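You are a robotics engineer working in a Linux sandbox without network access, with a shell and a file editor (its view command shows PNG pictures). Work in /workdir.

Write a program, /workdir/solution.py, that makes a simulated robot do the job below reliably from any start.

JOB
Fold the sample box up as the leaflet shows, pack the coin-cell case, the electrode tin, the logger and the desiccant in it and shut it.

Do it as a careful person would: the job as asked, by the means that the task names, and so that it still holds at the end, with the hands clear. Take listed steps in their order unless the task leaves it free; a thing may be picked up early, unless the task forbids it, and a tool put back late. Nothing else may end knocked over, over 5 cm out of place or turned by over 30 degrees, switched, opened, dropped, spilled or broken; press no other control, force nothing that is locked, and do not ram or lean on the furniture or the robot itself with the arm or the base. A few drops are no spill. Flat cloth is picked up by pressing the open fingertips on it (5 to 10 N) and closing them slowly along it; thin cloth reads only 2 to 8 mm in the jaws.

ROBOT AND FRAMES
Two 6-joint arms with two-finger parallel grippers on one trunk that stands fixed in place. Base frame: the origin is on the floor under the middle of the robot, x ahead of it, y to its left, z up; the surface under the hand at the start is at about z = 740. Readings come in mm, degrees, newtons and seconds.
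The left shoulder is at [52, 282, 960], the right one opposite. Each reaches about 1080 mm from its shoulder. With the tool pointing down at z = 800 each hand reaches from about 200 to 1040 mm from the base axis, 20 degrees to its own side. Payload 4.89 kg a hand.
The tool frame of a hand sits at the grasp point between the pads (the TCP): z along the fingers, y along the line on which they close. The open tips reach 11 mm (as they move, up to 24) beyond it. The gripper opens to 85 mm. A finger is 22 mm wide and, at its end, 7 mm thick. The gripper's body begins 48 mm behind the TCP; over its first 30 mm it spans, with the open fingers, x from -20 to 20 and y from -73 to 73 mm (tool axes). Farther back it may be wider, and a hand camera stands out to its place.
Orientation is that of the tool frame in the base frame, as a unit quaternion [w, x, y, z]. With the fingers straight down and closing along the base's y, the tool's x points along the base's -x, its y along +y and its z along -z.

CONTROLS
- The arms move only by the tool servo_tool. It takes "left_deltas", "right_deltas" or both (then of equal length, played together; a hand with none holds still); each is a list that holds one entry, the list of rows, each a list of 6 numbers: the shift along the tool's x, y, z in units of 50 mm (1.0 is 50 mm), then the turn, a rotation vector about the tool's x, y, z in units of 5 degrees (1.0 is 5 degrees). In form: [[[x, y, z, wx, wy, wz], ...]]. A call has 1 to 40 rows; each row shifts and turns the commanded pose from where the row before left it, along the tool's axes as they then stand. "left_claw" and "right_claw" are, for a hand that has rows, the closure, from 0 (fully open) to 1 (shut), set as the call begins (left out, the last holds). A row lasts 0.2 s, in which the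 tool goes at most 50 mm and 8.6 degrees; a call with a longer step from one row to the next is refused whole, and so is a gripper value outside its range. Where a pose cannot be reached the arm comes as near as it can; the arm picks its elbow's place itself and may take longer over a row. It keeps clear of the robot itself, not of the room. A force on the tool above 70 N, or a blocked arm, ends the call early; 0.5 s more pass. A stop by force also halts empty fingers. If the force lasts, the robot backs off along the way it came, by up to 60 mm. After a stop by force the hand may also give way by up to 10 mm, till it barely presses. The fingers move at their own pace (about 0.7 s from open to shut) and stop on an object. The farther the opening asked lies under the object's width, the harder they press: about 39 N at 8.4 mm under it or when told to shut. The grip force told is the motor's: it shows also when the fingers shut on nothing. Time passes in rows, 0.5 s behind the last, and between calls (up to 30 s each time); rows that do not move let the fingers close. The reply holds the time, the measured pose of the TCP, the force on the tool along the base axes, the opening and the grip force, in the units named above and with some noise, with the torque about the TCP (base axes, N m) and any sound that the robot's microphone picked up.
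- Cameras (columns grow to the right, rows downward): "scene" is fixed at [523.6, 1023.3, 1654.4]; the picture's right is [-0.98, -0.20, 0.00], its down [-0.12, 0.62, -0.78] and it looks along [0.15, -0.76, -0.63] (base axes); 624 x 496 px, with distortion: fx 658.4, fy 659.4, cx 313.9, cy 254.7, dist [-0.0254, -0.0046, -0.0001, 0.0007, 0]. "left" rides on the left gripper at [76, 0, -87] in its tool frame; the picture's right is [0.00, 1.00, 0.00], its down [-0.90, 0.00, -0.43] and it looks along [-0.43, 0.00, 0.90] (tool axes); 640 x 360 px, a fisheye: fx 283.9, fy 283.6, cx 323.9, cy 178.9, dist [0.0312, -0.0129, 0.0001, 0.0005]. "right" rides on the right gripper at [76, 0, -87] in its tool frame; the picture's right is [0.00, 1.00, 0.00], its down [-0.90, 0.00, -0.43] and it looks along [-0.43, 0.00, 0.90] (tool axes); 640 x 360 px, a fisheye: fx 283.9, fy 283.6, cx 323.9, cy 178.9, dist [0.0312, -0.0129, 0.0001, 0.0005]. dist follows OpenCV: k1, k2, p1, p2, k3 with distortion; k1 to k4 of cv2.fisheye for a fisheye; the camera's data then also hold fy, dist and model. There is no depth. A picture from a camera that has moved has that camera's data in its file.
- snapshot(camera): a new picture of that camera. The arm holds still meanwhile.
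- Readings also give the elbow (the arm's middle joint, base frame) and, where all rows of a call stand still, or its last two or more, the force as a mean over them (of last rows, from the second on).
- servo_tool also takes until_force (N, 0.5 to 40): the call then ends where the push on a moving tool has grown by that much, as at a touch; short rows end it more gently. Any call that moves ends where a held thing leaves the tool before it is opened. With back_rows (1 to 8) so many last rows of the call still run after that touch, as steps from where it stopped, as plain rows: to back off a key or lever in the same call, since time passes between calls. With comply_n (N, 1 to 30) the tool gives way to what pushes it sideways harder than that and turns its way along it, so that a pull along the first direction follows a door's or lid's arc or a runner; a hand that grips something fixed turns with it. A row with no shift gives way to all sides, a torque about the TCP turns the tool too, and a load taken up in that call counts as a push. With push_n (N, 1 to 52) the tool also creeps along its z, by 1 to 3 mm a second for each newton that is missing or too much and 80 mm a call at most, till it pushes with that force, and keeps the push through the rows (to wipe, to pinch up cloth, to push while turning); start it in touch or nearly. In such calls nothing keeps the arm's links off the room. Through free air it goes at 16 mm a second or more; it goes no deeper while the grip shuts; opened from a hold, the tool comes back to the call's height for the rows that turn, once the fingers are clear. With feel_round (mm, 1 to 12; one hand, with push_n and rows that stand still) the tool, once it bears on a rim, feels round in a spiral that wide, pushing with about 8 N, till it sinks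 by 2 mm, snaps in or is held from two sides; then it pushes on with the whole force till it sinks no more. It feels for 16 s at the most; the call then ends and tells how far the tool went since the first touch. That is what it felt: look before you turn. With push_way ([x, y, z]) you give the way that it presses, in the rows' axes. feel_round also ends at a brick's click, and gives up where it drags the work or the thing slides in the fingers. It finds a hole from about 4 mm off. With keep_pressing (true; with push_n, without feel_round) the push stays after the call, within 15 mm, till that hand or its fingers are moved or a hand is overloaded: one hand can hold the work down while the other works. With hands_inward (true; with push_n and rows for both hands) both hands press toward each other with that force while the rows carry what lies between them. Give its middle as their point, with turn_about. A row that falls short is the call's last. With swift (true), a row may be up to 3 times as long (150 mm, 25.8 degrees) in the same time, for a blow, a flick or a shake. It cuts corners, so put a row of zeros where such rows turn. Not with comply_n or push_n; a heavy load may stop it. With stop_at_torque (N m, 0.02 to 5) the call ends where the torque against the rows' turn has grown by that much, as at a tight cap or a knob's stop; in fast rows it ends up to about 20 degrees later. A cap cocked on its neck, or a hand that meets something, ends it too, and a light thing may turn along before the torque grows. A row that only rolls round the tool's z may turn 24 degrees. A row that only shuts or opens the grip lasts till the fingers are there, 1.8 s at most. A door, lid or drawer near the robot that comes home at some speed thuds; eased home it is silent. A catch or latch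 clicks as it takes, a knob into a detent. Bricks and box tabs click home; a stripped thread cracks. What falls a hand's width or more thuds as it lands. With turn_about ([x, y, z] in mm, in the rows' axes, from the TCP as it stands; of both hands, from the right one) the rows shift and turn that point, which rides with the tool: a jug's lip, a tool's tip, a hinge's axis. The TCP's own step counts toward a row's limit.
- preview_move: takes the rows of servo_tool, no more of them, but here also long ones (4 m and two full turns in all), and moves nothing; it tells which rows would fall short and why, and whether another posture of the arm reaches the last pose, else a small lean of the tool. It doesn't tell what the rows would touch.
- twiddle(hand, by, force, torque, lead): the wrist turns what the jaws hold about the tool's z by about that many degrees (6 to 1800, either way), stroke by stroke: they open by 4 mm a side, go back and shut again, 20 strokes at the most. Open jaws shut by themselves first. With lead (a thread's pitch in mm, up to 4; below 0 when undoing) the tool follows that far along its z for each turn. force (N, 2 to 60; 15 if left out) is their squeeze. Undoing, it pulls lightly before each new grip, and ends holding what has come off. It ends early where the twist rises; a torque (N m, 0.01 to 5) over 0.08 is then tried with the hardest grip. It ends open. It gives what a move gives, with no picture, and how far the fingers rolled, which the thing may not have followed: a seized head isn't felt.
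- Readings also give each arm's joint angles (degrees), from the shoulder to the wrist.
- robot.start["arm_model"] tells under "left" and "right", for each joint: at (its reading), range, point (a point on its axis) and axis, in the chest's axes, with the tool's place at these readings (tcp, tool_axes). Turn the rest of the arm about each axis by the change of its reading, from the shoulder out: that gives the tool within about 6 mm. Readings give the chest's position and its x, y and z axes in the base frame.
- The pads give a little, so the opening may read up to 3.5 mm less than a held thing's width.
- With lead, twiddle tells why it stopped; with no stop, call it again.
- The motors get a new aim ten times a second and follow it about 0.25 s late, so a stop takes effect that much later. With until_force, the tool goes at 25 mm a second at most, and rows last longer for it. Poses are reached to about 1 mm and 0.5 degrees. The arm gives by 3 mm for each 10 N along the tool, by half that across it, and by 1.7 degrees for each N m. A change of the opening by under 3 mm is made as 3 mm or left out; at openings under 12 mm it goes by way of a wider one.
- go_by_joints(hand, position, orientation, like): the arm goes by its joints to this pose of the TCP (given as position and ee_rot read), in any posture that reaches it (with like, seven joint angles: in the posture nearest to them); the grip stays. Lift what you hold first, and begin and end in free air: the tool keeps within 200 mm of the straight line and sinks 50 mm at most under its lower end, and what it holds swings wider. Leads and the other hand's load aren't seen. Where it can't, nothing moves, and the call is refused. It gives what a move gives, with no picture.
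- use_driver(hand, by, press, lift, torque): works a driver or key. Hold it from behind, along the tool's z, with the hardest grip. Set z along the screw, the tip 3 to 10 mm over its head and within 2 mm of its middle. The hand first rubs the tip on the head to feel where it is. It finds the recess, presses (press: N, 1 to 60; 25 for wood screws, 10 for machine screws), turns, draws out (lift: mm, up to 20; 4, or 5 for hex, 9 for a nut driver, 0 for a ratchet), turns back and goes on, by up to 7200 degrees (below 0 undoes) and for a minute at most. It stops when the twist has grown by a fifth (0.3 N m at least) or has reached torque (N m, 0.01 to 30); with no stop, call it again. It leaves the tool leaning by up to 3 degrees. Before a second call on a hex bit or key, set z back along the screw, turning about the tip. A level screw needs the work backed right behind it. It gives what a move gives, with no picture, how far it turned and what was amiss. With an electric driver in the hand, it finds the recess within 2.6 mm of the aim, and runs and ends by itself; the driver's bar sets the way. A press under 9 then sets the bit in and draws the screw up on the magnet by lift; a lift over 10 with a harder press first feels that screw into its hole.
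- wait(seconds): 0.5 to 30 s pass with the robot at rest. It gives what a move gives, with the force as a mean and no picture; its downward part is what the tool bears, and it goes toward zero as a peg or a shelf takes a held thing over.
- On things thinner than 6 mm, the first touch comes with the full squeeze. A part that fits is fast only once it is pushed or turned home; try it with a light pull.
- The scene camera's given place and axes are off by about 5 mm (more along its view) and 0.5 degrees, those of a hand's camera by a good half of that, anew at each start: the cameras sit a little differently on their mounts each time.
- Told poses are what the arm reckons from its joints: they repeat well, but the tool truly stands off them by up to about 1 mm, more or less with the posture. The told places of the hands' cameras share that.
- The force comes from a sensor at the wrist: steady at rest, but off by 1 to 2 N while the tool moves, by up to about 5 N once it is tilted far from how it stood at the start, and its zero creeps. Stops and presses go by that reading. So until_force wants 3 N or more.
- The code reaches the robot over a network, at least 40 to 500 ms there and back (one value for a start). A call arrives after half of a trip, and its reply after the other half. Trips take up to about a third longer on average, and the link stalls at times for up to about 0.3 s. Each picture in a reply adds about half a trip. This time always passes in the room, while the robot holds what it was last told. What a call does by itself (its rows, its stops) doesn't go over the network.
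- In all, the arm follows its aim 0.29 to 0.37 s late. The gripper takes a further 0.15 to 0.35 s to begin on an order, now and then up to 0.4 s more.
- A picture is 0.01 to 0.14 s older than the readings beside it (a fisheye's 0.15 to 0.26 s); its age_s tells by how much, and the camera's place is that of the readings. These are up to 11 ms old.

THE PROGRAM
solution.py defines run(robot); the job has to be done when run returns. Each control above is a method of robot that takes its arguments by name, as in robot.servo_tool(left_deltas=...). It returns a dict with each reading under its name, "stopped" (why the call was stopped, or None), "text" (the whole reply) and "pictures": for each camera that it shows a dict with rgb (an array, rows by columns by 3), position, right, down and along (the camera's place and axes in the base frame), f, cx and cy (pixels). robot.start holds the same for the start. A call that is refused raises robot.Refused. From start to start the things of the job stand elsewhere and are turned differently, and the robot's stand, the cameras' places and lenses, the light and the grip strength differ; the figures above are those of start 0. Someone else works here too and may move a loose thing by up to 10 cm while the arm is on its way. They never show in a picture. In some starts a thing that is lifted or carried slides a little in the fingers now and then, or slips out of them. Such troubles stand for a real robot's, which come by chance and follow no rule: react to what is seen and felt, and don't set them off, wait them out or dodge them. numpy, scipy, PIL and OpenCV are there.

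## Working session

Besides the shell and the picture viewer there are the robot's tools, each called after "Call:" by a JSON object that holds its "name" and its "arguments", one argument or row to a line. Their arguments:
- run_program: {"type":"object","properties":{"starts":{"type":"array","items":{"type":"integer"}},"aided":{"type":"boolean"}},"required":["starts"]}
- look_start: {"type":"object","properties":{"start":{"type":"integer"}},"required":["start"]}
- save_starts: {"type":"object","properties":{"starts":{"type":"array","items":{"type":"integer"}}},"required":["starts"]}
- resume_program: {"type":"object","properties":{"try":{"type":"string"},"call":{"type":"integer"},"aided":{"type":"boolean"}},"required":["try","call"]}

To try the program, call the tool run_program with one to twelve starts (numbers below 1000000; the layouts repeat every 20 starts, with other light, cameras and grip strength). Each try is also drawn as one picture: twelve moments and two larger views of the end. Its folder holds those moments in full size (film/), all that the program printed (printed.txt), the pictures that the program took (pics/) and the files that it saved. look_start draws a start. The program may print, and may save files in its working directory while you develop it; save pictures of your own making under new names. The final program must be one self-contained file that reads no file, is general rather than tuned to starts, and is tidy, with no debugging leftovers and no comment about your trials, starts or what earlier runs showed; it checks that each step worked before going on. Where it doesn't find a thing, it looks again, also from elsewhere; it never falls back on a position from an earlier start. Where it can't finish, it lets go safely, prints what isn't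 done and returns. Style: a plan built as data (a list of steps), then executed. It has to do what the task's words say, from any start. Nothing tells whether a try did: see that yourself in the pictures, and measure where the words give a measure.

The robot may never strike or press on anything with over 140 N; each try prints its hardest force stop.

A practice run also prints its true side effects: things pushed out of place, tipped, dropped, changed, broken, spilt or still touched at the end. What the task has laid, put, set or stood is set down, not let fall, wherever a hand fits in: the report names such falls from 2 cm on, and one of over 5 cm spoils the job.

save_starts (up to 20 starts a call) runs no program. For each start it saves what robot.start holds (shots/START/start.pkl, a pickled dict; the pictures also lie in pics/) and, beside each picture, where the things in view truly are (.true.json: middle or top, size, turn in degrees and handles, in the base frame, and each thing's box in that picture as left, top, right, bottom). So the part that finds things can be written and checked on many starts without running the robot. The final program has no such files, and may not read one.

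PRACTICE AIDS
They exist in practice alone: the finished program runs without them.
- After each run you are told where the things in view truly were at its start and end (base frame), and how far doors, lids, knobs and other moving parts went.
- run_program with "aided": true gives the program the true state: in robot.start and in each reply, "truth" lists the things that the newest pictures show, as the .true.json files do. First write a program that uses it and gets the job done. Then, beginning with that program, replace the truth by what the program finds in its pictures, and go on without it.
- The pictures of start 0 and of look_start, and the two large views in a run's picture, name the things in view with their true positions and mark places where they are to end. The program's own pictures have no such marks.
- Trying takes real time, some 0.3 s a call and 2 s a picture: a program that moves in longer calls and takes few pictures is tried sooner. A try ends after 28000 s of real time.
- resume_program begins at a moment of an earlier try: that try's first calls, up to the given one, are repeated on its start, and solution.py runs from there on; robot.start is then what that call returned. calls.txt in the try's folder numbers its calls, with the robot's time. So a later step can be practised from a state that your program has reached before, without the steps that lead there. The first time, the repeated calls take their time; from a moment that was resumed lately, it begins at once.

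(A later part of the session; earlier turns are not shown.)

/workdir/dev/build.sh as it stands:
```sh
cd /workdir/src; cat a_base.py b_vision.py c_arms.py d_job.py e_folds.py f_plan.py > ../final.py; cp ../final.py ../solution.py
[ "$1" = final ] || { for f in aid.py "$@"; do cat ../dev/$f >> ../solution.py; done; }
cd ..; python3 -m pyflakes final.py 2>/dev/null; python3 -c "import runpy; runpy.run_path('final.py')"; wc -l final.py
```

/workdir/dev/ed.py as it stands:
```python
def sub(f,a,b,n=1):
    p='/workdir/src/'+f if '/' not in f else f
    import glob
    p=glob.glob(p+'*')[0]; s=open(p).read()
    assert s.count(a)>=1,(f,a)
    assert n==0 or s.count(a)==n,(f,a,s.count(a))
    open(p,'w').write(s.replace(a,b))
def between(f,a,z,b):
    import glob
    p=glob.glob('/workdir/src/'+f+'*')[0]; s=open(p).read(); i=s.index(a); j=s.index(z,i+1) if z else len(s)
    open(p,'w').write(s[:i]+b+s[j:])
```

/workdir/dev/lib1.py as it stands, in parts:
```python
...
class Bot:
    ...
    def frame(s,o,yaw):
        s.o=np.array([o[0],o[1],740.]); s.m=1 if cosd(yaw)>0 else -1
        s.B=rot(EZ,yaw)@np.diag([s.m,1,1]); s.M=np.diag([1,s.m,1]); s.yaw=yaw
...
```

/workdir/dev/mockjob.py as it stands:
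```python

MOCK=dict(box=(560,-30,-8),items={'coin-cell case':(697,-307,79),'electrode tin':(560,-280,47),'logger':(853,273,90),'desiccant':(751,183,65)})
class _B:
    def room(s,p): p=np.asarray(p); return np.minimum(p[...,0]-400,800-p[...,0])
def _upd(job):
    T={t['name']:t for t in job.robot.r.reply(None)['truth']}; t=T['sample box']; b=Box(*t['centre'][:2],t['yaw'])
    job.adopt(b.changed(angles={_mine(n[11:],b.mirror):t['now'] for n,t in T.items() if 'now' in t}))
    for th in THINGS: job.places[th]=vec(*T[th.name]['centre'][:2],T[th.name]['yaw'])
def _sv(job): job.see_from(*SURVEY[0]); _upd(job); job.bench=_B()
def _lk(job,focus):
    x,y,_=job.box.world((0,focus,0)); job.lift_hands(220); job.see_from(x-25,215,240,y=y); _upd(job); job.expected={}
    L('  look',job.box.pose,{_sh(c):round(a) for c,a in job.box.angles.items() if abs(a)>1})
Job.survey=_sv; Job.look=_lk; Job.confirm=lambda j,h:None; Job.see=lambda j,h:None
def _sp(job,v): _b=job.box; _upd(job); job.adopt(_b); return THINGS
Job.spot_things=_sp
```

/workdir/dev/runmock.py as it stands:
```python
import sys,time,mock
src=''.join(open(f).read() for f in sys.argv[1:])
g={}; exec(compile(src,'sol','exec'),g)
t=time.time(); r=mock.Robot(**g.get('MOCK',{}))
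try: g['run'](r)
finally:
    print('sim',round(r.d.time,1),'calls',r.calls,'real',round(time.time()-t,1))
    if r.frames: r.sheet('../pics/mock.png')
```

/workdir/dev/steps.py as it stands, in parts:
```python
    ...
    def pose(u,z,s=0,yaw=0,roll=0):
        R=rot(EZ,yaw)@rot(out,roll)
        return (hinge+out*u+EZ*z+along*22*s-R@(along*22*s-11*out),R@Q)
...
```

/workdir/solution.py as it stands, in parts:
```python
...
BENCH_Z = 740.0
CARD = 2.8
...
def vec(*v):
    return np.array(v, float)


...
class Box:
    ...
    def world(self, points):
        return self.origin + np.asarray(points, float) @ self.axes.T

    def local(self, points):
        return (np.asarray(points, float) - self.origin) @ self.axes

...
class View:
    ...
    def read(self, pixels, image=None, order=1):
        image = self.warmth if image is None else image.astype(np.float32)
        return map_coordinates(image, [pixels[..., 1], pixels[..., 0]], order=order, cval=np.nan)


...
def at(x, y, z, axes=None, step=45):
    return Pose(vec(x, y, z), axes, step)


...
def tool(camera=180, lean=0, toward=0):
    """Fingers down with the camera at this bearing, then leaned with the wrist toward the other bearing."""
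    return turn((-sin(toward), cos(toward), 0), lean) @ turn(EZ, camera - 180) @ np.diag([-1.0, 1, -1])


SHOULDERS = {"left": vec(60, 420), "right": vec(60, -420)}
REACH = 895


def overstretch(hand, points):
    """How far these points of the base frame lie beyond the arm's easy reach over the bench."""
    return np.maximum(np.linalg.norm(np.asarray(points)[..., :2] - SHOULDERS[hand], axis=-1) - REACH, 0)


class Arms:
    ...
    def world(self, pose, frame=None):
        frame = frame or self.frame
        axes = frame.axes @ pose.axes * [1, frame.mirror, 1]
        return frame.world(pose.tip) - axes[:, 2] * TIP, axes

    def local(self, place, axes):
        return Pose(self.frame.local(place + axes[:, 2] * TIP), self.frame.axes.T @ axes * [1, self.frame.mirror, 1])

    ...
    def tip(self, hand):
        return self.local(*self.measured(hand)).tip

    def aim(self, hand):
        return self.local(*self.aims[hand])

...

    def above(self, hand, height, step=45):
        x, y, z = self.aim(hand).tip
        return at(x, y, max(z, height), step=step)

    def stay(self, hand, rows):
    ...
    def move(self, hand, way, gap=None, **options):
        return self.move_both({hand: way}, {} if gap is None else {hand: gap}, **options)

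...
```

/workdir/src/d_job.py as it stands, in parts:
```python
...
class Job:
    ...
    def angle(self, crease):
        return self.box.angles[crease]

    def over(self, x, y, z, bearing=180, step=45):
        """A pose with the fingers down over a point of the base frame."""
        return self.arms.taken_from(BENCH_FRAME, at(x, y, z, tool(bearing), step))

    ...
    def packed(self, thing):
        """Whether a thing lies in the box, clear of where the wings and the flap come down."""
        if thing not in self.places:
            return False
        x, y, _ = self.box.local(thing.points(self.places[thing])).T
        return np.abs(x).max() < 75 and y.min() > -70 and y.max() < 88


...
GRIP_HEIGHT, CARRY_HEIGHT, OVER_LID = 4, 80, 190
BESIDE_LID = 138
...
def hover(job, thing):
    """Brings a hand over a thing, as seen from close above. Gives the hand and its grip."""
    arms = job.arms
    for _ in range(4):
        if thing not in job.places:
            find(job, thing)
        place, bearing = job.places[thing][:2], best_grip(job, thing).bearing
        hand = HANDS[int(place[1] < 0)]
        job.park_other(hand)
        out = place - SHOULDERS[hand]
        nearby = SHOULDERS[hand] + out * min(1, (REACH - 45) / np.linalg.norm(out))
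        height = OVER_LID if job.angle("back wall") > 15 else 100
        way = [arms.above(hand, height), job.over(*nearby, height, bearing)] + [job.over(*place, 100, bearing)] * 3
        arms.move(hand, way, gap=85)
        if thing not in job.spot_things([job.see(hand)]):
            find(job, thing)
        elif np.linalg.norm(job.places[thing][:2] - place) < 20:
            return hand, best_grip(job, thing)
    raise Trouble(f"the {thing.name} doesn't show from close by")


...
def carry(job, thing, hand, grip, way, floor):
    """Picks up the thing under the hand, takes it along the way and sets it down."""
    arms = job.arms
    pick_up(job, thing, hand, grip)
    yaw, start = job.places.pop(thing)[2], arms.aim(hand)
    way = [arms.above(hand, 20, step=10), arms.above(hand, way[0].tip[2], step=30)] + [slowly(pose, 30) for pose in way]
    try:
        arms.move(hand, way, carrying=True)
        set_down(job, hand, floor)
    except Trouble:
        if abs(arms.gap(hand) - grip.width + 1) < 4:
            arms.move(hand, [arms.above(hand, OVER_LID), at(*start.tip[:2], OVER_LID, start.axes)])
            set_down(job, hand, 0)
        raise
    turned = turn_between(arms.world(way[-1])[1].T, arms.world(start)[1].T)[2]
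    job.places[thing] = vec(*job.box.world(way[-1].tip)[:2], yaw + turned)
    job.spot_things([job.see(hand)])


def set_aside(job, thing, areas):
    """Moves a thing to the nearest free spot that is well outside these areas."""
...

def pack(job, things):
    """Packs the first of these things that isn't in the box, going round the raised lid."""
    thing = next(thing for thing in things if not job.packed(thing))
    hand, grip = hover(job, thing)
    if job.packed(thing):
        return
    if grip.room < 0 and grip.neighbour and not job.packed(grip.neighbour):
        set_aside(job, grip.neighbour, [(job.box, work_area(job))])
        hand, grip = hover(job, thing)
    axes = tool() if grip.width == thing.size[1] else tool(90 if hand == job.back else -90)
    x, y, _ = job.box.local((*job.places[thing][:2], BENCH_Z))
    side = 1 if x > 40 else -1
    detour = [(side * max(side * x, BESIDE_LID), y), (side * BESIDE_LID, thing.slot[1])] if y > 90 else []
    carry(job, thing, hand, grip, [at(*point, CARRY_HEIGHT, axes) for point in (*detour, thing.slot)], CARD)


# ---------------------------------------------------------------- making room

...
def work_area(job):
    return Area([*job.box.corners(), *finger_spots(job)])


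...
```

View /workdir/runs/039_start59/film.png

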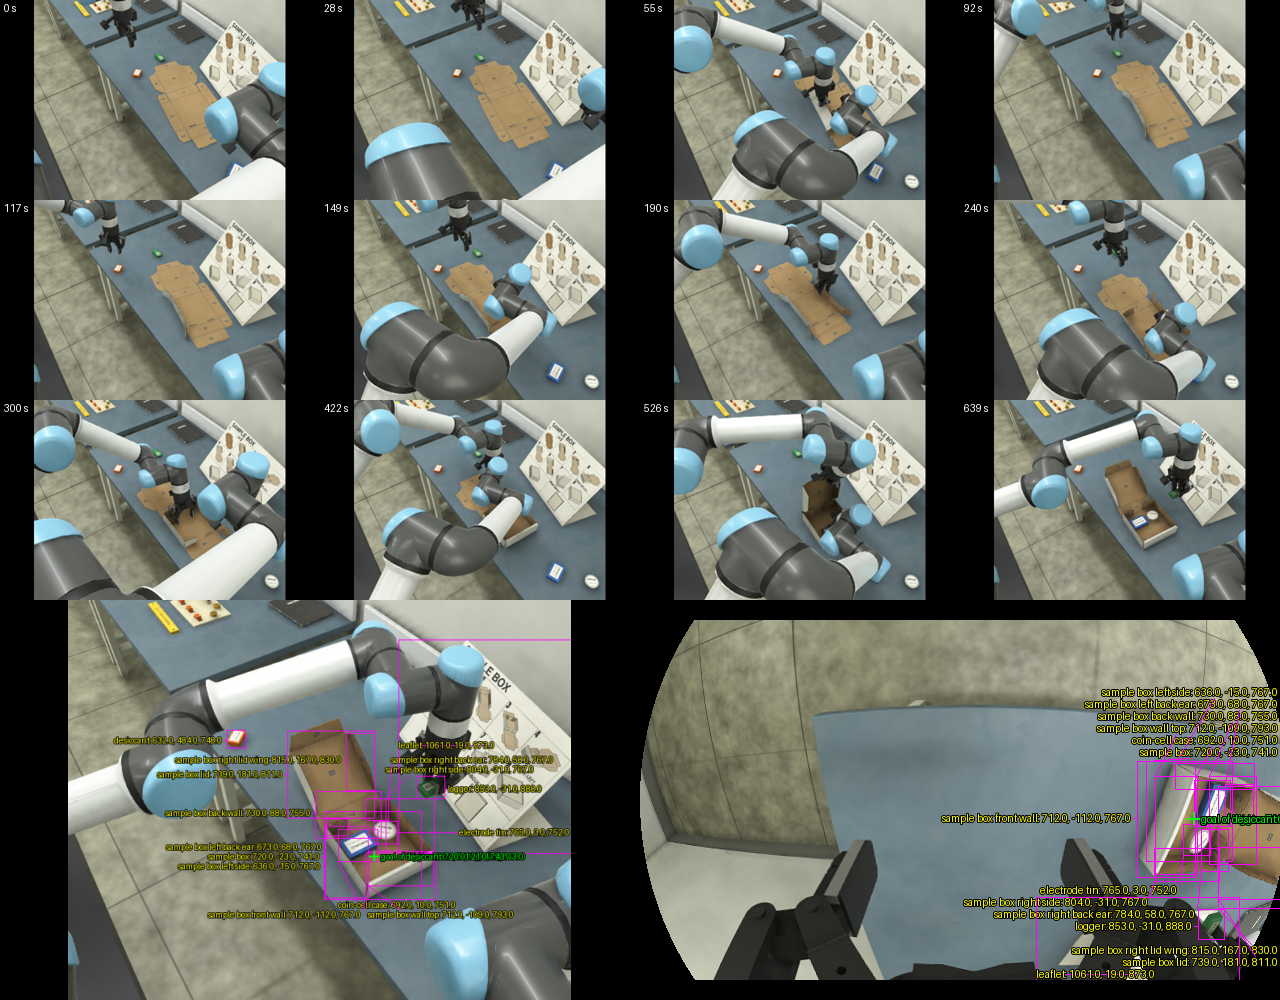

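```bash
cd /workdir; for r in 48 66 65; do echo == $r; grep -n "STEP pack the electrode tin" -A14 runs/039_start$r/log.txt | cut -c1-130 | head -24; python3 - <<E
import json
last=None
for l in open('runs/039_start$r/truth.jsonl'):
    n,g,t=json.loads(l)
    if 'electrode tin' in t and t['electrode tin']!=last:
        last=t['electrode tin']; print(n,last)
E
done
```

```text
== 48
187:STEP pack the electrode tin 246
188-   m247 park_other:673 |l [-14.  524.5 230.1] e[-0.6 -0.4  0.1] F[ 1.4 -0.4  0.4] g85 box[0.4 0.9] y0 WT=90 FW=89 IW=89 NFE=90
189-   m248 hover:802 |r [  50.8 -376.6  100.9] e[-1.7  0.8  0.9] F[-0.2 -0.4 -0.1] g85 box[0.4 0.9] y0 flap=47 WT=90 FFE=90 FW=89
190-   m250 pick_up:824 |r [  52.2 -379.5   66.3] e[-0.1 -0.2  0.3] F[-0.   0.4  0.1] g67 box[0.4 0.9] y0 flap=47 FFE=90 WT=90 FW=
191-   m251 pick_up:825 |r [  53.3 -379.7    4.6] e[ 1.1 -0.5  0.6] F[-0.9  1.   3.2] g67 box[0.4 0.9] y0 flap=47 FFE=90 FW=89 WT=
192-   m252 pick_up:827 |r [  53.1 -379.4    3.6] e[ 0.8 -0.2 -0.4] F[0.4 0.4 0. ] g44 box[0.4 0.9] y0 flap=47 FFE=90 FW=89 WT=90 
193-   m253 pick_up:829 |r [  53.1 -379.3    3.6] e[ 0.8 -0.1 -0.4] F[0.4 0.4 0.1] g58 box[0.4 0.9] y0 flap=47 FFE=90 FW=89 WT=90 
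194-  TROUBLE 253 Trouble('the electrode tin is not in the fingers')
195-  look 258 t572 [ 564.4 -104.    -5.3] q0.97  | true box[0.5 1. ] y0 NBE=90 NWG=94 BW=32 NS=90 flap=47 FWG=96 FBE=89 IW=89 WT=
196-     things off log[-1.6 -4.6]
197:STEP pack the electrode tin 258
198-   m259 park_other:673 |l [-14.1 525.  230.2] e[-0.7 -0.   0.2] F[ 1.2 -0.9  0.6] g85 box[0.5 1. ] y0 WT=90 FW=89 IW=89 NFE=90
199-   m260 hover:802 |r [  76.1 -441.    99.8] e[ 0.5  0.9 -0.2] F[ 0.1 -0.2 -0.4] g85 box[0.5 1. ] y0 flap=47 FFE=90 NWG=94 WT=9
200-   m262 pick_up:824 |r [  75.6 -444.6   66. ] e[ 0.3 -0.5  0. ] F[0.3 0.3 0.1] g67 box[0.5 1. ] y0 flap=47 FFE=90 WT=90 FW=89 
201-   m263 pick_up:825 |r [  75.3 -444.6    3.6] e[ 0.  -0.6 -0.4] F[0.1 0.5 1.1] g67 box[0.5 1. ] y0 flap=47 FFE=90 FW=89 WT=90 
202-   m264 pick_up:827 |r [  75.2 -444.6    3.7] e[-0.1 -0.6 -0.3] F[-0.1  0.5  1.1] g53 box[0.5 1. ] y0 flap=47 FFE=90 FW=89 WT=
203-   m265 carry:840 |r [42.5 29.8 78.1] e[ 1.  -0.2 -1.9] F[-0.2 -0.1 -0.7] g53 box[0.5 1. ] y0 FS=90 FBE=89 BW=32 WT=90 NBE=90 
204-   m266 set_down:814 |r [42.2 29.6 29.1] e[ 0.7 -0.4 -1.7] F[0.3 0.8 0.2] g53 box[0.5 1. ] y0 FS=90 FBE=89 BW=32 NBE=90 FFE=90
205-   ! 267 stopped in row 5 (right hand): the force on the tool changed by as much as was asked; the commanded pose now l
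206-   m267 set_down:816 |r [41.1 29.5  6.8] e[0. 0. 0.] F[0.4 0.1 0.9] g53 box[0.5 1. ] y0 FS=90 FBE=89 BW=32 NBE=90 FFE=90 IW=89
207-   m268 set_down:817 |r [ 41.3  29.5 109.7] e[ 0.2  0.  -0.3] F[ 0.1  0.2 -0.4] g60 box[0.5 1. ] y0 FS=90 FBE=89 WT=90 BW=32 N
208-  look 274 t608 [ 564.6 -103.9   -5.4] q0.97  | true box[0.4 0.9] y0 NBE=90 NWG=94 BW=32 NS=90 flap=47 FWG=96 FBE=89 IW=89 WT=
209-     things off log[-1.6 -4.5]
210-STEP pack the logger 274
3 [581.0, -486.0, 749.0, -119.0]
257 [598.0, -553.0, 749.0, -117.0]
269 [608.0, -78.0, 752.0, -122.0]
301 [609.0, -76.0, 752.0, -123.0]
329 [608.0, -84.0, 752.0, -123.0]
== 66
197:STEP pack the electrode tin 257
198-   m258 park_other:673 |l [-110.  -421.9  230.8] e[ 0.  -0.5  0.8] F[0.2 0.4 0.1] g85 box[1.4 0. ] y-0 flap=47 NWG=92 FWG=96 B
199-   m259 hover:802 |r [-111.1  474.2  101.2] e[-0.5 -0.2  1.2] F[ 0.   1.4 -0.3] g85 box[1.4 0. ] y-0 flap=47 NWG=92 FWG=96 BW=
200-   m261 pick_up:824 |r [-111.8  476.2   65.8] e[-0.2 -0.2 -0.2] F[-0.6  1.2 -0.3] g67 box[1.4 0. ] y-0 flap=47 NWG=92 FWG=96 B
201-   m262 pick_up:825 |r [-111.5  476.4    3.8] e[ 0.1 -0.  -0.2] F[-0.2  0.7  0. ] g67 box[1.4 0. ] y-0 flap=47 NWG=92 FWG=96 B
202-   m263 pick_up:827 |r [-111.6  476.4    3.8] e[ 0.  -0.  -0.2] F[-0.2  0.9 -0.2] g44 box[1.4 0. ] y-0 flap=47 NWG=92 FWG=96 B
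203-   m264 pick_up:829 |r [-111.6  476.4    3.8] e[ 0.  -0.  -0.2] F[-0.3  0.7 -0.2] g58 box[1.4 0. ] y-0 flap=47 NWG=92 FWG=96 B
204-  TROUBLE 264 Trouble('the electrode tin is not in the fingers')
205-  look 269 t506 [725.3   2.9 182.2] q0.92  | true box[ 1.7 -0. ] y-0 NWG=92 NFE=90 NBE=88 flap=47 BW=31 NS=90 IW=91 WT=88 FW=8
206-     things off log[-5.1 -6. ]
207:STEP pack the electrode tin 269
208-   m270 park_other:673 |l [-109.1 -422.1  230.3] e[ 0.1 -0.5  0.3] F[ 0.3  0.3 -0.1] g85 box[ 1.7 -0. ] y-0 flap=47 NWG=92 FWG
209-   m271 hover:802 |r [-20.8 472.   99.1] e[ 0.9  0.8 -0.9] F[-0.1  0.6 -0.5] g85 box[ 1.7 -0. ] y-0 flap=47 NWG=92 FWG=96 BW=3
210-   m273 pick_up:824 |r [-22.2 473.3  66.3] e[-0.5 -0.2  0.3] F[-0.   0.3 -0.5] g67 box[ 1.7 -0. ] y-0 flap=47 NWG=92 FWG=96 BW
211-   m274 pick_up:825 |r [-21.9 473.1   3.8] e[-0.2 -0.4 -0.2] F[-0.7  0.9 -0.8] g67 box[ 1.7 -0. ] y-0 flap=47 NWG=92 FWG=96 BW
212-   m275 pick_up:827 |r [-21.9 473.1   4.1] e[-0.2 -0.4  0.1] F[-0.6  1.1 -0.7] g52 box[ 1.7 -0. ] y-0 flap=47 NWG=92 FWG=96 BW
213-   m276 carry:840 |r [42.9 30.  78.6] e[ 1.4  0.  -1.4] F[-1.   0.7 -1.3] g52 box[ 1.7 -0. ] y-0 FS=90 FBE=86 BW=31 WT=88 NBE=
214-   m277 set_down:814 |r [43.1 29.6 29.8] e[ 1.6 -0.4 -1. ] F[-0.9  1.2 -0.2] g52 box[ 1.7 -0. ] y-0 FS=90 FBE=86 BW=31 NBE=88 
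215-   ! 278 stopped in row 6 (right hand): the force on the tool changed by as much as was asked; the commanded pose now l
216-   m278 set_down:816 |r [40.8 30.3  7. ] e[0. 0. 0.] F[-0.2  0.6 -0.1] g52 box[ 1.7 -0. ] y-0 FS=90 FBE=86 BW=31 NBE=88 FFE=90
217-   m279 set_down:817 |r [ 41.   30.2 109.7] e[ 0.2 -0.1 -0.3] F[-0.1  0.3 -1.4] g60 box[ 1.7 -0. ] y-0 FS=90 FBE=86 WT=88 BW=3
218-  look 285 t536 [725.6   3.1 182.2] q0.94  | true box[1.4 0.1] y-0 NWG=92 NFE=90 NBE=88 flap=47 BW=31 NS=90 IW=91 WT=88 FW=89 
219-     things off log[-5.2 -5.7]
220-STEP pack the logger 285
3 [672.0, -436.0, 749.0, 119.0]
47 [634.0, -477.0, 749.0, 120.0]
268 [724.0, -470.0, 749.0, 121.0]
280 [770.0, -26.0, 752.0, 123.0]
312 [770.0, -28.0, 752.0, 124.0]
340 [770.0, -21.0, 752.0, 124.0]
== 65
179:STEP pack the electrode tin 255
180-   m256 park_other:673 |l [-111.3  390.9  229.7] e[ 0.1 -0.8 -0.3] F[ 0.2 -1.6 -0.2] g85 box[0.1 0.6] y0 flap=48 WT=88 NWG=91 
181-   m257 hover:802 |r [ 216.1 -451.2   98.7] e[-0.5 -1.  -1.3] F[-0.3  0.8  0.3] g85 box[0.1 0.6] y0 flap=48 NWG=91 FWG=95 NBE=
182-   m259 pick_up:824 |r [ 216.7 -450.4   65.6] e[-0.7  0.4 -0.4] F[0.1 0.6 0.3] g67 box[0.1 0.6] y0 flap=48 NWG=91 FWG=95 NBE=8
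183-   m260 pick_up:825 |r [ 217.  -450.4    3.1] e[-0.4  0.5 -0.9] F[-0.2  0.7 -0.2] g67 box[0.1 0.6] y0 flap=48 NWG=91 FWG=95 NB
184-   m261 pick_up:827 |r [ 217.  -450.4    3.2] e[-0.4  0.5 -0.8] F[-0.3  0.4  0.3] g52 box[0.1 0.6] y0 flap=48 NWG=91 FWG=95 NB
185-   ! 262 stopped in row 7 (right hand): the held thing left the tool; the commanded pose is now the measured one
186-   m262 carry:840 |r [ 197.9 -395.6   79.2] e[0. 0. 0.] F[-0.3  0.4  0.1] g44 box[0.1 0.6] y0 flap=48 NWG=91 FWG=95 FFE=90 WT=
187-  TROUBLE 262 Trouble('stopped in row 7 (right hand): the held thing left the tool; the commanded pose is now the measured one
188-  look 267 t517 [673.9  19.5  -5.5] q0.98  | true box[0.1 0.5] y0 IW=92 WT=88 NFE=90 FW=89 NBE=88 NWG=91 FFE=90 NS=90 BW=31 fl
189-     things off  no-ele
190:STEP pack the electrode tin 267
191-   m276 park_other:673 |l [-112.7  391.9  230.1] e[-1.   0.3  0.1] F[ 0.4 -1.6  0.1] g85 box[0.1 0.5] y0 flap=48 WT=88 NWG=91 
192-   m277 hover:802 |r [ 212.8 -415.5  100. ] e[ 0.5 -0.9  0. ] F[-0.3  0.6  0.6] g85 box[0.1 0.5] y0 flap=48 NWG=91 FWG=95 FFE=
193-   m279 pick_up:824 |r [ 213.5 -416.4   66.1] e[ 0.3 -0.1  0.1] F[0.4 0.8 0.1] g67 box[0.1 0.5] y0 flap=48 NWG=91 FWG=95 FFE=9
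194-   m280 pick_up:825 |r [ 213.2 -416.2    3.8] e[-0.1  0.1 -0.2] F[ 0.1  0.9 -0.3] g67 box[0.1 0.5] y0 flap=48 NWG=91 FWG=95 FF
195-   m281 pick_up:827 |r [ 213.3 -416.2    3.9] e[-0.   0.1 -0.1] F[ 0.1  1.1 -0.3] g52 box[0.1 0.5] y0 flap=48 NWG=91 FWG=95 FF
196-   m282 carry:840 |r [39.  29.4 78.9] e[-2.5 -0.6 -1.1] F[ 0.4  0.5 -0.4] g52 box[0.1 0.5] y0 FS=90 FBE=86 BW=31 WT=88 NBE=88 
197-   m283 set_down:814 |r [39.1 29.5 30.7] e[-2.4 -0.5 -0.1] F[-0.1  0.9  0.1] g52 box[0.1 0.5] y0 FS=90 FBE=86 BW=31 NBE=88 FFE
198-   ! 284 stopped in row 6 (right hand): the force on the tool changed by as much as was asked; the commanded pose now l
199-   m284 set_down:816 |r [41.2 29.9  7. ] e[0. 0. 0.] F[0.3 1.  0.6] g52 box[0.1 0.5] y0 FS=90 FBE=86 BW=31 NBE=88 FFE=90 IW=92
200-   m285 set_down:817 |r [ 41.1  29.9 109.4] e[-0.1 -0.  -0.6] F[-0.1  0.5 -0.3] g60 box[0.1 0.5] y0 FS=90 FBE=86 WT=88 BW=31 N
201-  look 291 t554 [673.8  19.6  -5.4] q0.98  | true box[0.2 0.4] y0 IW=92 WT=88 NFE=90 FW=89 NBE=88 NWG=91 FFE=90 NS=90 BW=31 fl
202-STEP pack the logger 291
3 [848.0, -450.0, 749.0, -56.0]
266 [848.0, -415.0, 749.0, -53.0]
286 [719.0, 45.0, 752.0, -59.0]
318 [719.0, 48.0, 752.0, -59.0]
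346 [719.0, 39.0, 752.0, -59.0]
```

```bash
cd /workdir; grep -n "STEP roll" -A22 runs/039_start48/log.txt | cut -c1-230 | head -50; echo; grep -n "STEP roll" -A22 runs/039_start54/log.txt | cut -c1-230 | head -24
```

```text
91:STEP roll the inner wall over 126
92-   m127 hold_down:994 |l [-0.2 24.4 90.5] e[-0.2 -0.6  0.5] F[ 0.9 -0.6  1. ] g70 box[ 0.6 -0.2] y0 NBE=90 FBE=89 NS=90 FS=90 NFE=87 FFE=87 IW=4 FW=48 WT=33 
93-   confirm 128 q0.84
94-   m129 hold_down:997 |l [ 0.9 24.5 -2.8] e[ 0.9 -0.5 11.2] F[-2.4 -0.1 27.2] g76 box[ 0.6 -0.2] y0 FBE=89 NBE=90 FS=90 NS=90 FFE=87 NFE=87 FW=48 WT=33 IW=4 
95-   m130 roll_front_wall:1116 |r [  -0.3 -158.3   61.4] e[-0.3 -0.1  0.9] F[-1.5  1.9  0.3] g44 box[ 0.6 -0.2] y0 IW=4 WT=33 FBE=89 NBE=90 FS=90 FW=48 NS=90 NFE=87 FFE=87 
96-   m131 roll_front_wall:1118 |r [ -0.6 -82.8  57.8] e[-0.6  0.5  0.3] F[-1.1  0.5 -0.1] g44 box[ 0.6 -0.2] y0 WT=38 IW=4 FW=90 NFE=90 FFE=90 FBE=89 NBE=90 FS=90 NS=90 
97-   m132 roll_front_wall:1120 |r [ -0.3 -81.   48.8] e[-0.3  0.3  0.7] F[-1.9  1.3  3.7] g44 box[ 0.6 -0.2] y0 WT=59 IW=10 FW=87 NFE=89 FFE=90 FBE=89 NBE=90 FS=90 NS=90 
98-   m133 roll_front_wall:1120 |r [ -0.4 -76.9  41.2] e[-0.4  0.6  1.6] F[-2.6  0.4  3.9] g44 box[ 0.6 -0.2] y0 WT=75 FW=90 IW=12 NFE=90 FFE=90 FBE=89 NBE=90 FS=90 NS=90 
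99-   m134 roll_front_wall:1120 |r [  0.  -68.4  21.4] e[0.  0.8 1.8] F[0.7 0.3 4.1] g44 box[ 0.6 -0.2] y0 WT=98 IW=25 FW=90 NFE=90 FFE=90 FBE=89 NBE=90 FS=90 NS=90 
100-   m135 roll_front_wall:1121 |r [ -0.5 -78.6  15.7] e[-0.5  1.5  0.5] F[-1.5  4.3  1.9] g24 box[ 0.6 -0.2] y0 WT=98 FW=90 IW=60 NFE=90 FFE=90 FBE=89 NBE=90 FS=90 NS=90 
101-   m136 roll_front_wall:1122 |r [ -0.6 -85.5  20.1] e[-0.6  0.5 -2.9] F[-0.9  1.2 -7. ] g13 box[ 0.7 -1.2] y0 WT=71 IW=103 FW=89 NFE=90 FFE=90 FBE=89 NBE=90 FS=90 NS=90 
102-   m137 roll_front_wall:1126 |r [  0.3 -84.6  69.5] e[ 0.3  0.9 -0.5] F[0.5 1.  0.1] g30 box[ 0.7 -1.2] y0 WT=70 IW=105 FW=90 FBE=89 NBE=90 NFE=90 FFE=90 FS=90 NS=90 
103-  TROUBLE 137 Trouble("the inner wall didn't come flat against the front wall")
104-   ! 138 stopped in row 4 (left hand): the held thing left the tool; the commanded pose is now the measured one
105-  look 143 t318 [ 567.  -100.7   -4.4] q0.94 FW=53/52 WT=48/54 IW=65/59 | true box[-0.1  0.7] y0 NBE=90 NS=90 FBE=89 IW=59 WT=54 FW=52 NFE=87 FFE=87 FS=90 
106-     things off log[-2.  -6.3]
107:STEP roll the inner wall over 143
108-   m144 hold_down:994 |l [-0.2 25.3 90.1] e[-0.2  0.3  0.1] F[ 1.1 -0.9  0.5] g70 box[-0.1  0.7] y0 NBE=90 FBE=89 NS=90 FS=90 IW=59 NFE=87 FFE=87 FW=52 WT=54 
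109-   confirm 145 q0.95
110-   m146 hold_down:997 |l [ 0.8 23.7 -2.5] e[ 0.8 -1.3 11.5] F[-2.5 -1.  27. ] g74 box[-0.1  0.7] y0 FBE=89 NBE=90 FS=90 NS=90 FFE=87 IW=59 NFE=87 FW=52 WT=54 
111-   m147 roll_front_wall:1116 |r [  -0.7 -158.4   61.3] e[-0.7 -0.2  0.8] F[-1.6  1.8 -0.9] g44 box[-0.1  0.7] y0 WT=54 FBE=89 NBE=90 IW=59 FS=90 NS=90 FW=52 NFE=87 FFE=87 
112-   m148 roll_front_wall:1118 |r [ -0.  -83.8  57.9] e[-0.  -0.5  0.4] F[-1.  -0.6 -0.2] g44 box[-0.1  0.7] y0 WT=54 IW=59 FW=75 NFE=89 FFE=89 FBE=89 NBE=90 FS=90 NS=90 
113-   m149 roll_front_wall:1120 |r [ -0.2 -81.3  48.2] e[-0.2 -0.1  0. ] F[-2.3  0.1  0.5] g44 box[-0.1  0.7] y0 WT=54 IW=59 FW=74 NFE=89 FFE=89 FBE=89 NBE=90 FS=90 NS=90 
114-   m150 roll_front_wall:1120 |r [  0.3 -78.   39.7] e[ 0.3 -0.4  0.1] F[-0.3 -1.4  1.1] g44 box[-0.1  0.7] y0 WT=54 IW=59 FW=74 NFE=89 FFE=89 FBE=89 NBE=90 FS=90 NS=90 
115-   m151 roll_front_wall:1120 |r [ -0.5 -69.5  20.6] e[-0.5 -0.3  0.9] F[-0.3 -2.2  2.8] g45 box[-0.1  0.7] y0 IW=72 WT=59 FW=83 NFE=89 FFE=89 FBE=89 NBE=90 FS=90 NS=90 
116-   m152 roll_front_wall:1121 |r [ -0.4 -79.2  15. ] e[-0.4  0.8 -0.2] F[1.  3.1 0. ] g22 box[0.9 0.8] y0 IW=94 FW=88 WT=67 NFE=90 FFE=90 FBE=89 NBE=90 FS=90 NS=90 
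117-   m153 roll_front_wall:1122 |r [ -0.1 -84.7  19.3] e[-0.1  1.3 -3.7] F[ -0.8   2.3 -11.4] g9 box[0.9 0.8] y0 IW=111 FW=90 WT=69 NFE=90 FFE=90 FBE=89 NBE=90 BW=1 FS=90 NS=90 
118-   m154 roll_front_wall:1125 |r [ -0.1 -85.2  15.1] e[-0.1 -0.5 12.1] F[-7.3 -5.7 27.7] g9 box[0.9 0.8] y0 IW=109 FW=90 WT=71 NFE=90 FFE=90 NBE=90 FBE=89 NS=90 FS=90 
119-   m155 roll_front_wall:1126 |r [ -0.2 -83.6  70. ] e[-0.2  1.1  0. ] F[ 0.2  0.4 -0.4] g30 box[0.9 0.8] y0 WT=74 IW=105 FW=90 NBE=90 FBE=89 NFE=90 FFE=90 FS=90 NS=90 
120-   ! 156  heard: click, click
121-   m156 roll_front_wall:1131 |r [ -0.1 -82.8  53.3] e[-0.1  1.9 10.3] F[-6.4  0.5 24.5] g0 box[0.9 0.8] y0 WT=90 IW=89 FW=90 NFE=90 FFE=90 NBE=90 FBE=89 NS=90 FS=90 
122-   m157 roll_front_wall:1132 |r [ -0.4 -84.2  69.5] e[-0.4  0.5 -0.5] F[ 0.5  0.4 -0.6] g0 box[0.9 0.8] y0 WT=90 IW=89 FW=89 NBE=90 FBE=89 NFE=90 FFE=90 NS=90 FS=90 
123-   m158 roll_front_wall:1133 |r [ -0.4 -83.8 100.2] e[-0.4  0.9  0.2] F[-0.1  0.6 -0.7] g20 box[0.9 0.8] y0 WT=90 NBE=90 FBE=89 NS=90 FS=90 IW=89 FW=89 NFE=90 FFE=90 
124-   ! 159 stopped in row 4 (left hand): the held thing left the tool; the commanded pose is now the measured one
125-  look 164 t361 [ 567.5 -100.6   -4.4] q0.99 FW=89/89 WT=89/90 IW=88/89 | true box[0.4 0.6] y0 NBE=90 NS=90 FBE=89 IW=89 WT=90 FW=89 NFE=90 FFE=90 FS=90 
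126-     things off log[-2.2 -6.3]
127-  look 169 t368 [ 568.6 -100.7   -4.2] q0.97  | true box[-0.6  0.7] y0 NBE=90 NS=90 FBE=89 IW=89 WT=90 FW=89 NFE=90 FFE=90 FS=90 
128-STEP fold up the far wing 169
129-   m170 hold_down:994 |r [-12.4 212.9  90.3] e[-0.4  0.9  0.3] F[0.1 1.2 0.1] g46 box[-0.6  0.7] y0 NBE=90 FBE=89 NS=90 FS=90 WT=90 

91:STEP roll the inner wall over 126
92-   m127 hold_down:994 |l [ 0.2 24.7 90.7] e[ 0.2 -0.3  0.7] F[0.4 0.7 0.2] g70 box[1.2 0.2] y-0 NBE=89 FBE=90 NS=88 FS=89 NFE=87 FFE=86 IW=1 FW=48 WT=35 
93-   confirm 128 q0.79
94-   m129 hold_down:997 |l [ 0.2 24.9 -2.6] e[ 0.2 -0.1 11.4] F[-3.5  0.3 26.2] g74 box[1.2 0.2] y-0 NBE=89 FBE=90 NS=88 FS=89 NFE=87 FFE=86 FW=48 WT=35 IW=1 
95-   m130 roll_front_wall:1116 |r [  -0.4 -157.8   60.3] e[-0.4  0.4 -0.2] F[ 0.4 -1.2  0. ] g44 box[1.2 0.2] y-0 IW=1 WT=35 NBE=89 FBE=90 FW=48 NS=88 FS=89 NFE=87 FFE=86 
96-   m131 roll_front_wall:1118 |r [  0.5 -83.7  57.5] e[ 0.5 -0.5 -0. ] F[ 0.4 -2.7 -0.8] g44 box[1.2 0.2] y-0 WT=40 IW=2 FW=89 NFE=90 FFE=90 NBE=89 FBE=90 NS=87 FS=88 
97-   m132 roll_front_wall:1120 |r [  0.7 -81.5  49.6] e[ 0.7 -0.2  1.5] F[ 0.6 -1.8  2.8] g44 box[1.2 0.2] y-0 WT=59 IW=6 FW=88 NFE=89 FFE=90 NBE=89 FBE=90 NS=87 FS=88 
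98-   m133 roll_front_wall:1120 |r [  0.8 -78.   41.3] e[ 0.8 -0.5  1.7] F[-0.5 -3.3  4.1] g44 box[1.2 0.2] y-0 WT=77 FW=90 IW=9 NFE=92 FFE=90 NBE=89 FBE=90 NS=88 FS=89 
99-   m134 roll_front_wall:1120 |r [  1.1 -68.9  22. ] e[1.1 0.3 2.4] F[-0.2 -0.4  4.6] g44 box[1.2 0.2] y-0 WT=98 IW=25 FW=90 NFE=92 FFE=90 NBE=89 FBE=90 NS=90 FS=90 
100-   m135 roll_front_wall:1121 |r [  0.4 -78.4  16.6] e[0.4 1.6 1.4] F[-1.7  4.8  4.4] g23 box[1.2 0.2] y-0 WT=98 FW=90 IW=60 NFE=90 FFE=90 NBE=89 FBE=90 NS=90 FS=90 
101-   m136 roll_front_wall:1122 |r [ -0.  -85.8  21.1] e[-0.   0.2 -1.9] F[-0.4 -0.9 -4.1] g9 box[1.2 0.2] y-0 WT=71 IW=109 FW=90 NFE=90 FFE=90 NBE=89 FBE=90 NS=90 FS=90 
102-   ! 137  heard: click, click
103-   m137 roll_front_wall:1125 |r [  0.1 -85.9  19.8] e[ 0.1 -0.1 16.8] F[-11.7  -2.6  35.2] g10 box[1.2 0.2] y-0 WT=81 IW=100 FW=90 NFE=90 FFE=90 NBE=89 FBE=90 NS=90 FS=90 
104-   m138 roll_front_wall:1126 |r [ -0.2 -85.7  69.2] e[-0.2  0.1 -0.8] F[-0.9 -0.1  0.7] g30 box[1.2 0.2] y-0 WT=81 IW=98 FW=90 NBE=89 FBE=90 NFE=90 FFE=90 NS=90 FS=90 
105-   m139 roll_front_wall:1131 |r [  0.9 -84.8  53.5] e[ 0.9  1.  10.5] F[-5.1  0.  23. ] g0 box[1.2 0.2] y-0 WT=88 IW=91 FW=90 NFE=90 FFE=90 NBE=89 FBE=90 NS=90 FS=90 
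106-   m140 roll_front_wall:1132 |r [  0.1 -86.3  69.7] e[ 0.1 -0.5 -0.3] F[-0.8 -0.5 -0.6] g0 box[2.2 0.2] y-0 WT=88 IW=91 FW=89 NBE=89 FBE=90 NFE=90 FFE=90 NS=90 FS=90 
107-   m141 roll_front_wall:1133 |r [  0.7 -85.8 100.2] e[ 0.7 -0.   0.2] F[-0.5 -0.6  0.6] g20 box[2.2 0.2] y-0 WT=88 NBE=89 FBE=90 NS=90 FS=90 IW=91 FW=89 NFE=90 FFE=90 
108-   ! 142 stopped in row 4 (left hand): the held thing left the tool; the commanded pose is now the measured one
109-  look 147 t282 [642.2 -21.7   1.1] q0.98 FW=89/89 WT=89/88 IW=89/91 | true box[0.8 0.6] y-0 NFE=90 IW=91 WT=88 FW=89 NS=90 FFE=90 NBE=89 FBE=90 FS=90 
110-     things off log[-4.5 -7.6]
111-  look 152 t288 [642.8 -21.7   1.1] q0.98  | true box[0.2 0.7] y-0 NFE=90 IW=91 WT=88 FW=89 NS=90 FFE=90 NBE=89 FBE=90 FS=90 
112-     things off log[-4.1 -3. ]
113-STEP fold up the far wing 152
```

```bash
cd /workdir; python3 - <<'E'
exec(open('/workdir/dev/ed.py').read())
sub('c_','''REACH = 895
''','''REACH, FULL_REACH = 895, 918
''')
sub('c_','''    def above(self, hand, height, step=45):
        x, y, z = self.aim(hand).tip
        return at(x, y, max(z, height), step=step)
''','''    def within_reach(self, hand, pose):
        """The pose, drawn in toward the shoulder if the arm doesn't reach that far at its height."""
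        out = self.frame.world(pose.tip)[:2] - SHOULDERS[hand]
        excess = max(0, 1 - np.sqrt(FULL_REACH ** 2 - (pose.tip[2] + 50) ** 2) / np.linalg.norm(out))
        return pose._replace(tip=pose.tip - excess * vec(*out, 0) @ self.frame.axes)

    def above(self, hand, height, step=45):
        x, y, z = self.aim(hand).tip
        return self.within_reach(hand, at(x, y, max(z, height), step=step))
''')
sub('d_','''        out = place - SHOULDERS[hand]
        nearby = SHOULDERS[hand] + out * min(1, (REACH - 45) / np.linalg.norm(out))
        height = OVER_LID if job.angle("back wall") > 15 else 100
        way = [arms.above(hand, height), job.over(*nearby, height, bearing)] + [job.over(*place, 100, bearing)] * 3
        arms.move(hand, way, gap=85)
''','''        height = OVER_LID if job.angle("back wall") > 15 else 100
        way = [arms.above(hand, height), arms.within_reach(hand, job.over(*place, height, bearing))]
        arms.move(hand, way + [job.over(*place, 100, bearing)] * 3, gap=85)
''')
sub('d_','''            arms.move(hand, [arms.above(hand, OVER_LID), at(*start.tip[:2], OVER_LID, start.axes)])
''','''            over_start = arms.within_reach(hand, at(*start.tip[:2], OVER_LID, start.axes))
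            arms.move(hand, [arms.above(hand, OVER_LID), over_start, at(*start.tip[:2], CARRY_HEIGHT)])
''')
between('d_','def pack(job, things):','# ---------------------------------------------------------------- making room','''def way_to_slot(job, thing, hand):
    """Low and round the raised lid; over it only where the arm doesn't reach round."""
    x, y, _ = job.box.local((*job.places[thing][:2], BENCH_Z))
    side = 1 if x > 40 else -1
    detour = [(side * max(side * x, BESIDE_LID), y), (side * BESIDE_LID, 80)] if y > 90 else []
    way = [(*point, CARRY_HEIGHT) for point in (*detour, thing.slot)]
    if detour and overstretch(hand, job.box.world(way[:-1])).any():
        return [(*thing.slot, OVER_LID), way[-1]]
    return way


def pack(job, things):
    """Packs the first of these things that isn't in the box."""
    thing = next(thing for thing in things if not job.packed(thing))
    hand, grip = hover(job, thing)
    if job.packed(thing):
        return
    if grip.room < 0 and grip.neighbour and not job.packed(grip.neighbour):
        set_aside(job, grip.neighbour, [(job.box, work_area(job))])
        hand, grip = hover(job, thing)
    axes = tool() if grip.width == thing.size[1] else tool(90 if hand == job.back else -90)
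    carry(job, thing, hand, grip, [at(*point, axes) for point in way_to_slot(job, thing, hand)], CARD)


''')
E
sed -n '/^def way_to_slot/,/^FINGER_SPOTS/p' src/d_job.py; bash dev/build.sh mockjob.py; cd dev; timeout 500 python3 runmock.py ../solution.py 2>&1 | tail -12
```

```text
def way_to_slot(job, thing, hand):
    """Low and round the raised lid; over it only where the arm doesn't reach round."""
    x, y, _ = job.box.local((*job.places[thing][:2], BENCH_Z))
    side = 1 if x > 40 else -1
    detour = [(side * max(side * x, BESIDE_LID), y), (side * BESIDE_LID, 80)] if y > 90 else []
    way = [(*point, CARRY_HEIGHT) for point in (*detour, thing.slot)]
    if detour and overstretch(hand, job.box.world(way[:-1])).any():
        return [(*thing.slot, OVER_LID), way[-1]]
    return way


def pack(job, things):
    """Packs the first of these things that isn't in the box."""
    thing = next(thing for thing in things if not job.packed(thing))
    hand, grip = hover(job, thing)
    if job.packed(thing):
        return
    if grip.room < 0 and grip.neighbour and not job.packed(grip.neighbour):
        set_aside(job, grip.neighbour, [(job.box, work_area(job))])
        hand, grip = hover(job, thing)
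    axes = tool() if grip.width == thing.size[1] else tool(90 if hand == job.back else -90)
    carry(job, thing, hand, grip, [at(*point, axes) for point in way_to_slot(job, thing, hand)], CARD)


# ---------------------------------------------------------------- making room

# Where the fingers need bare bench for each fold.
FINGER_SPOTS = {
1339 final.py
pack the desiccant: the fingers met something beside the electrode tin
pack the desiccant: the fingers met something beside the desiccant
pack the desiccant: the fingers met something beside the desiccant
Not done: pack the desiccant; shut the lid
sim 569.5 calls 271 real 68.0
```

```bash
cd /workdir; bash dev/build.sh; tail -3 solution.py
```

```text
1339 final.py
    except Exception:
        import traceback; L('TROUBLE CRASH',traceback.format_exc()); print('crash')
    L('END',_J[0].arms.state['time'])
```

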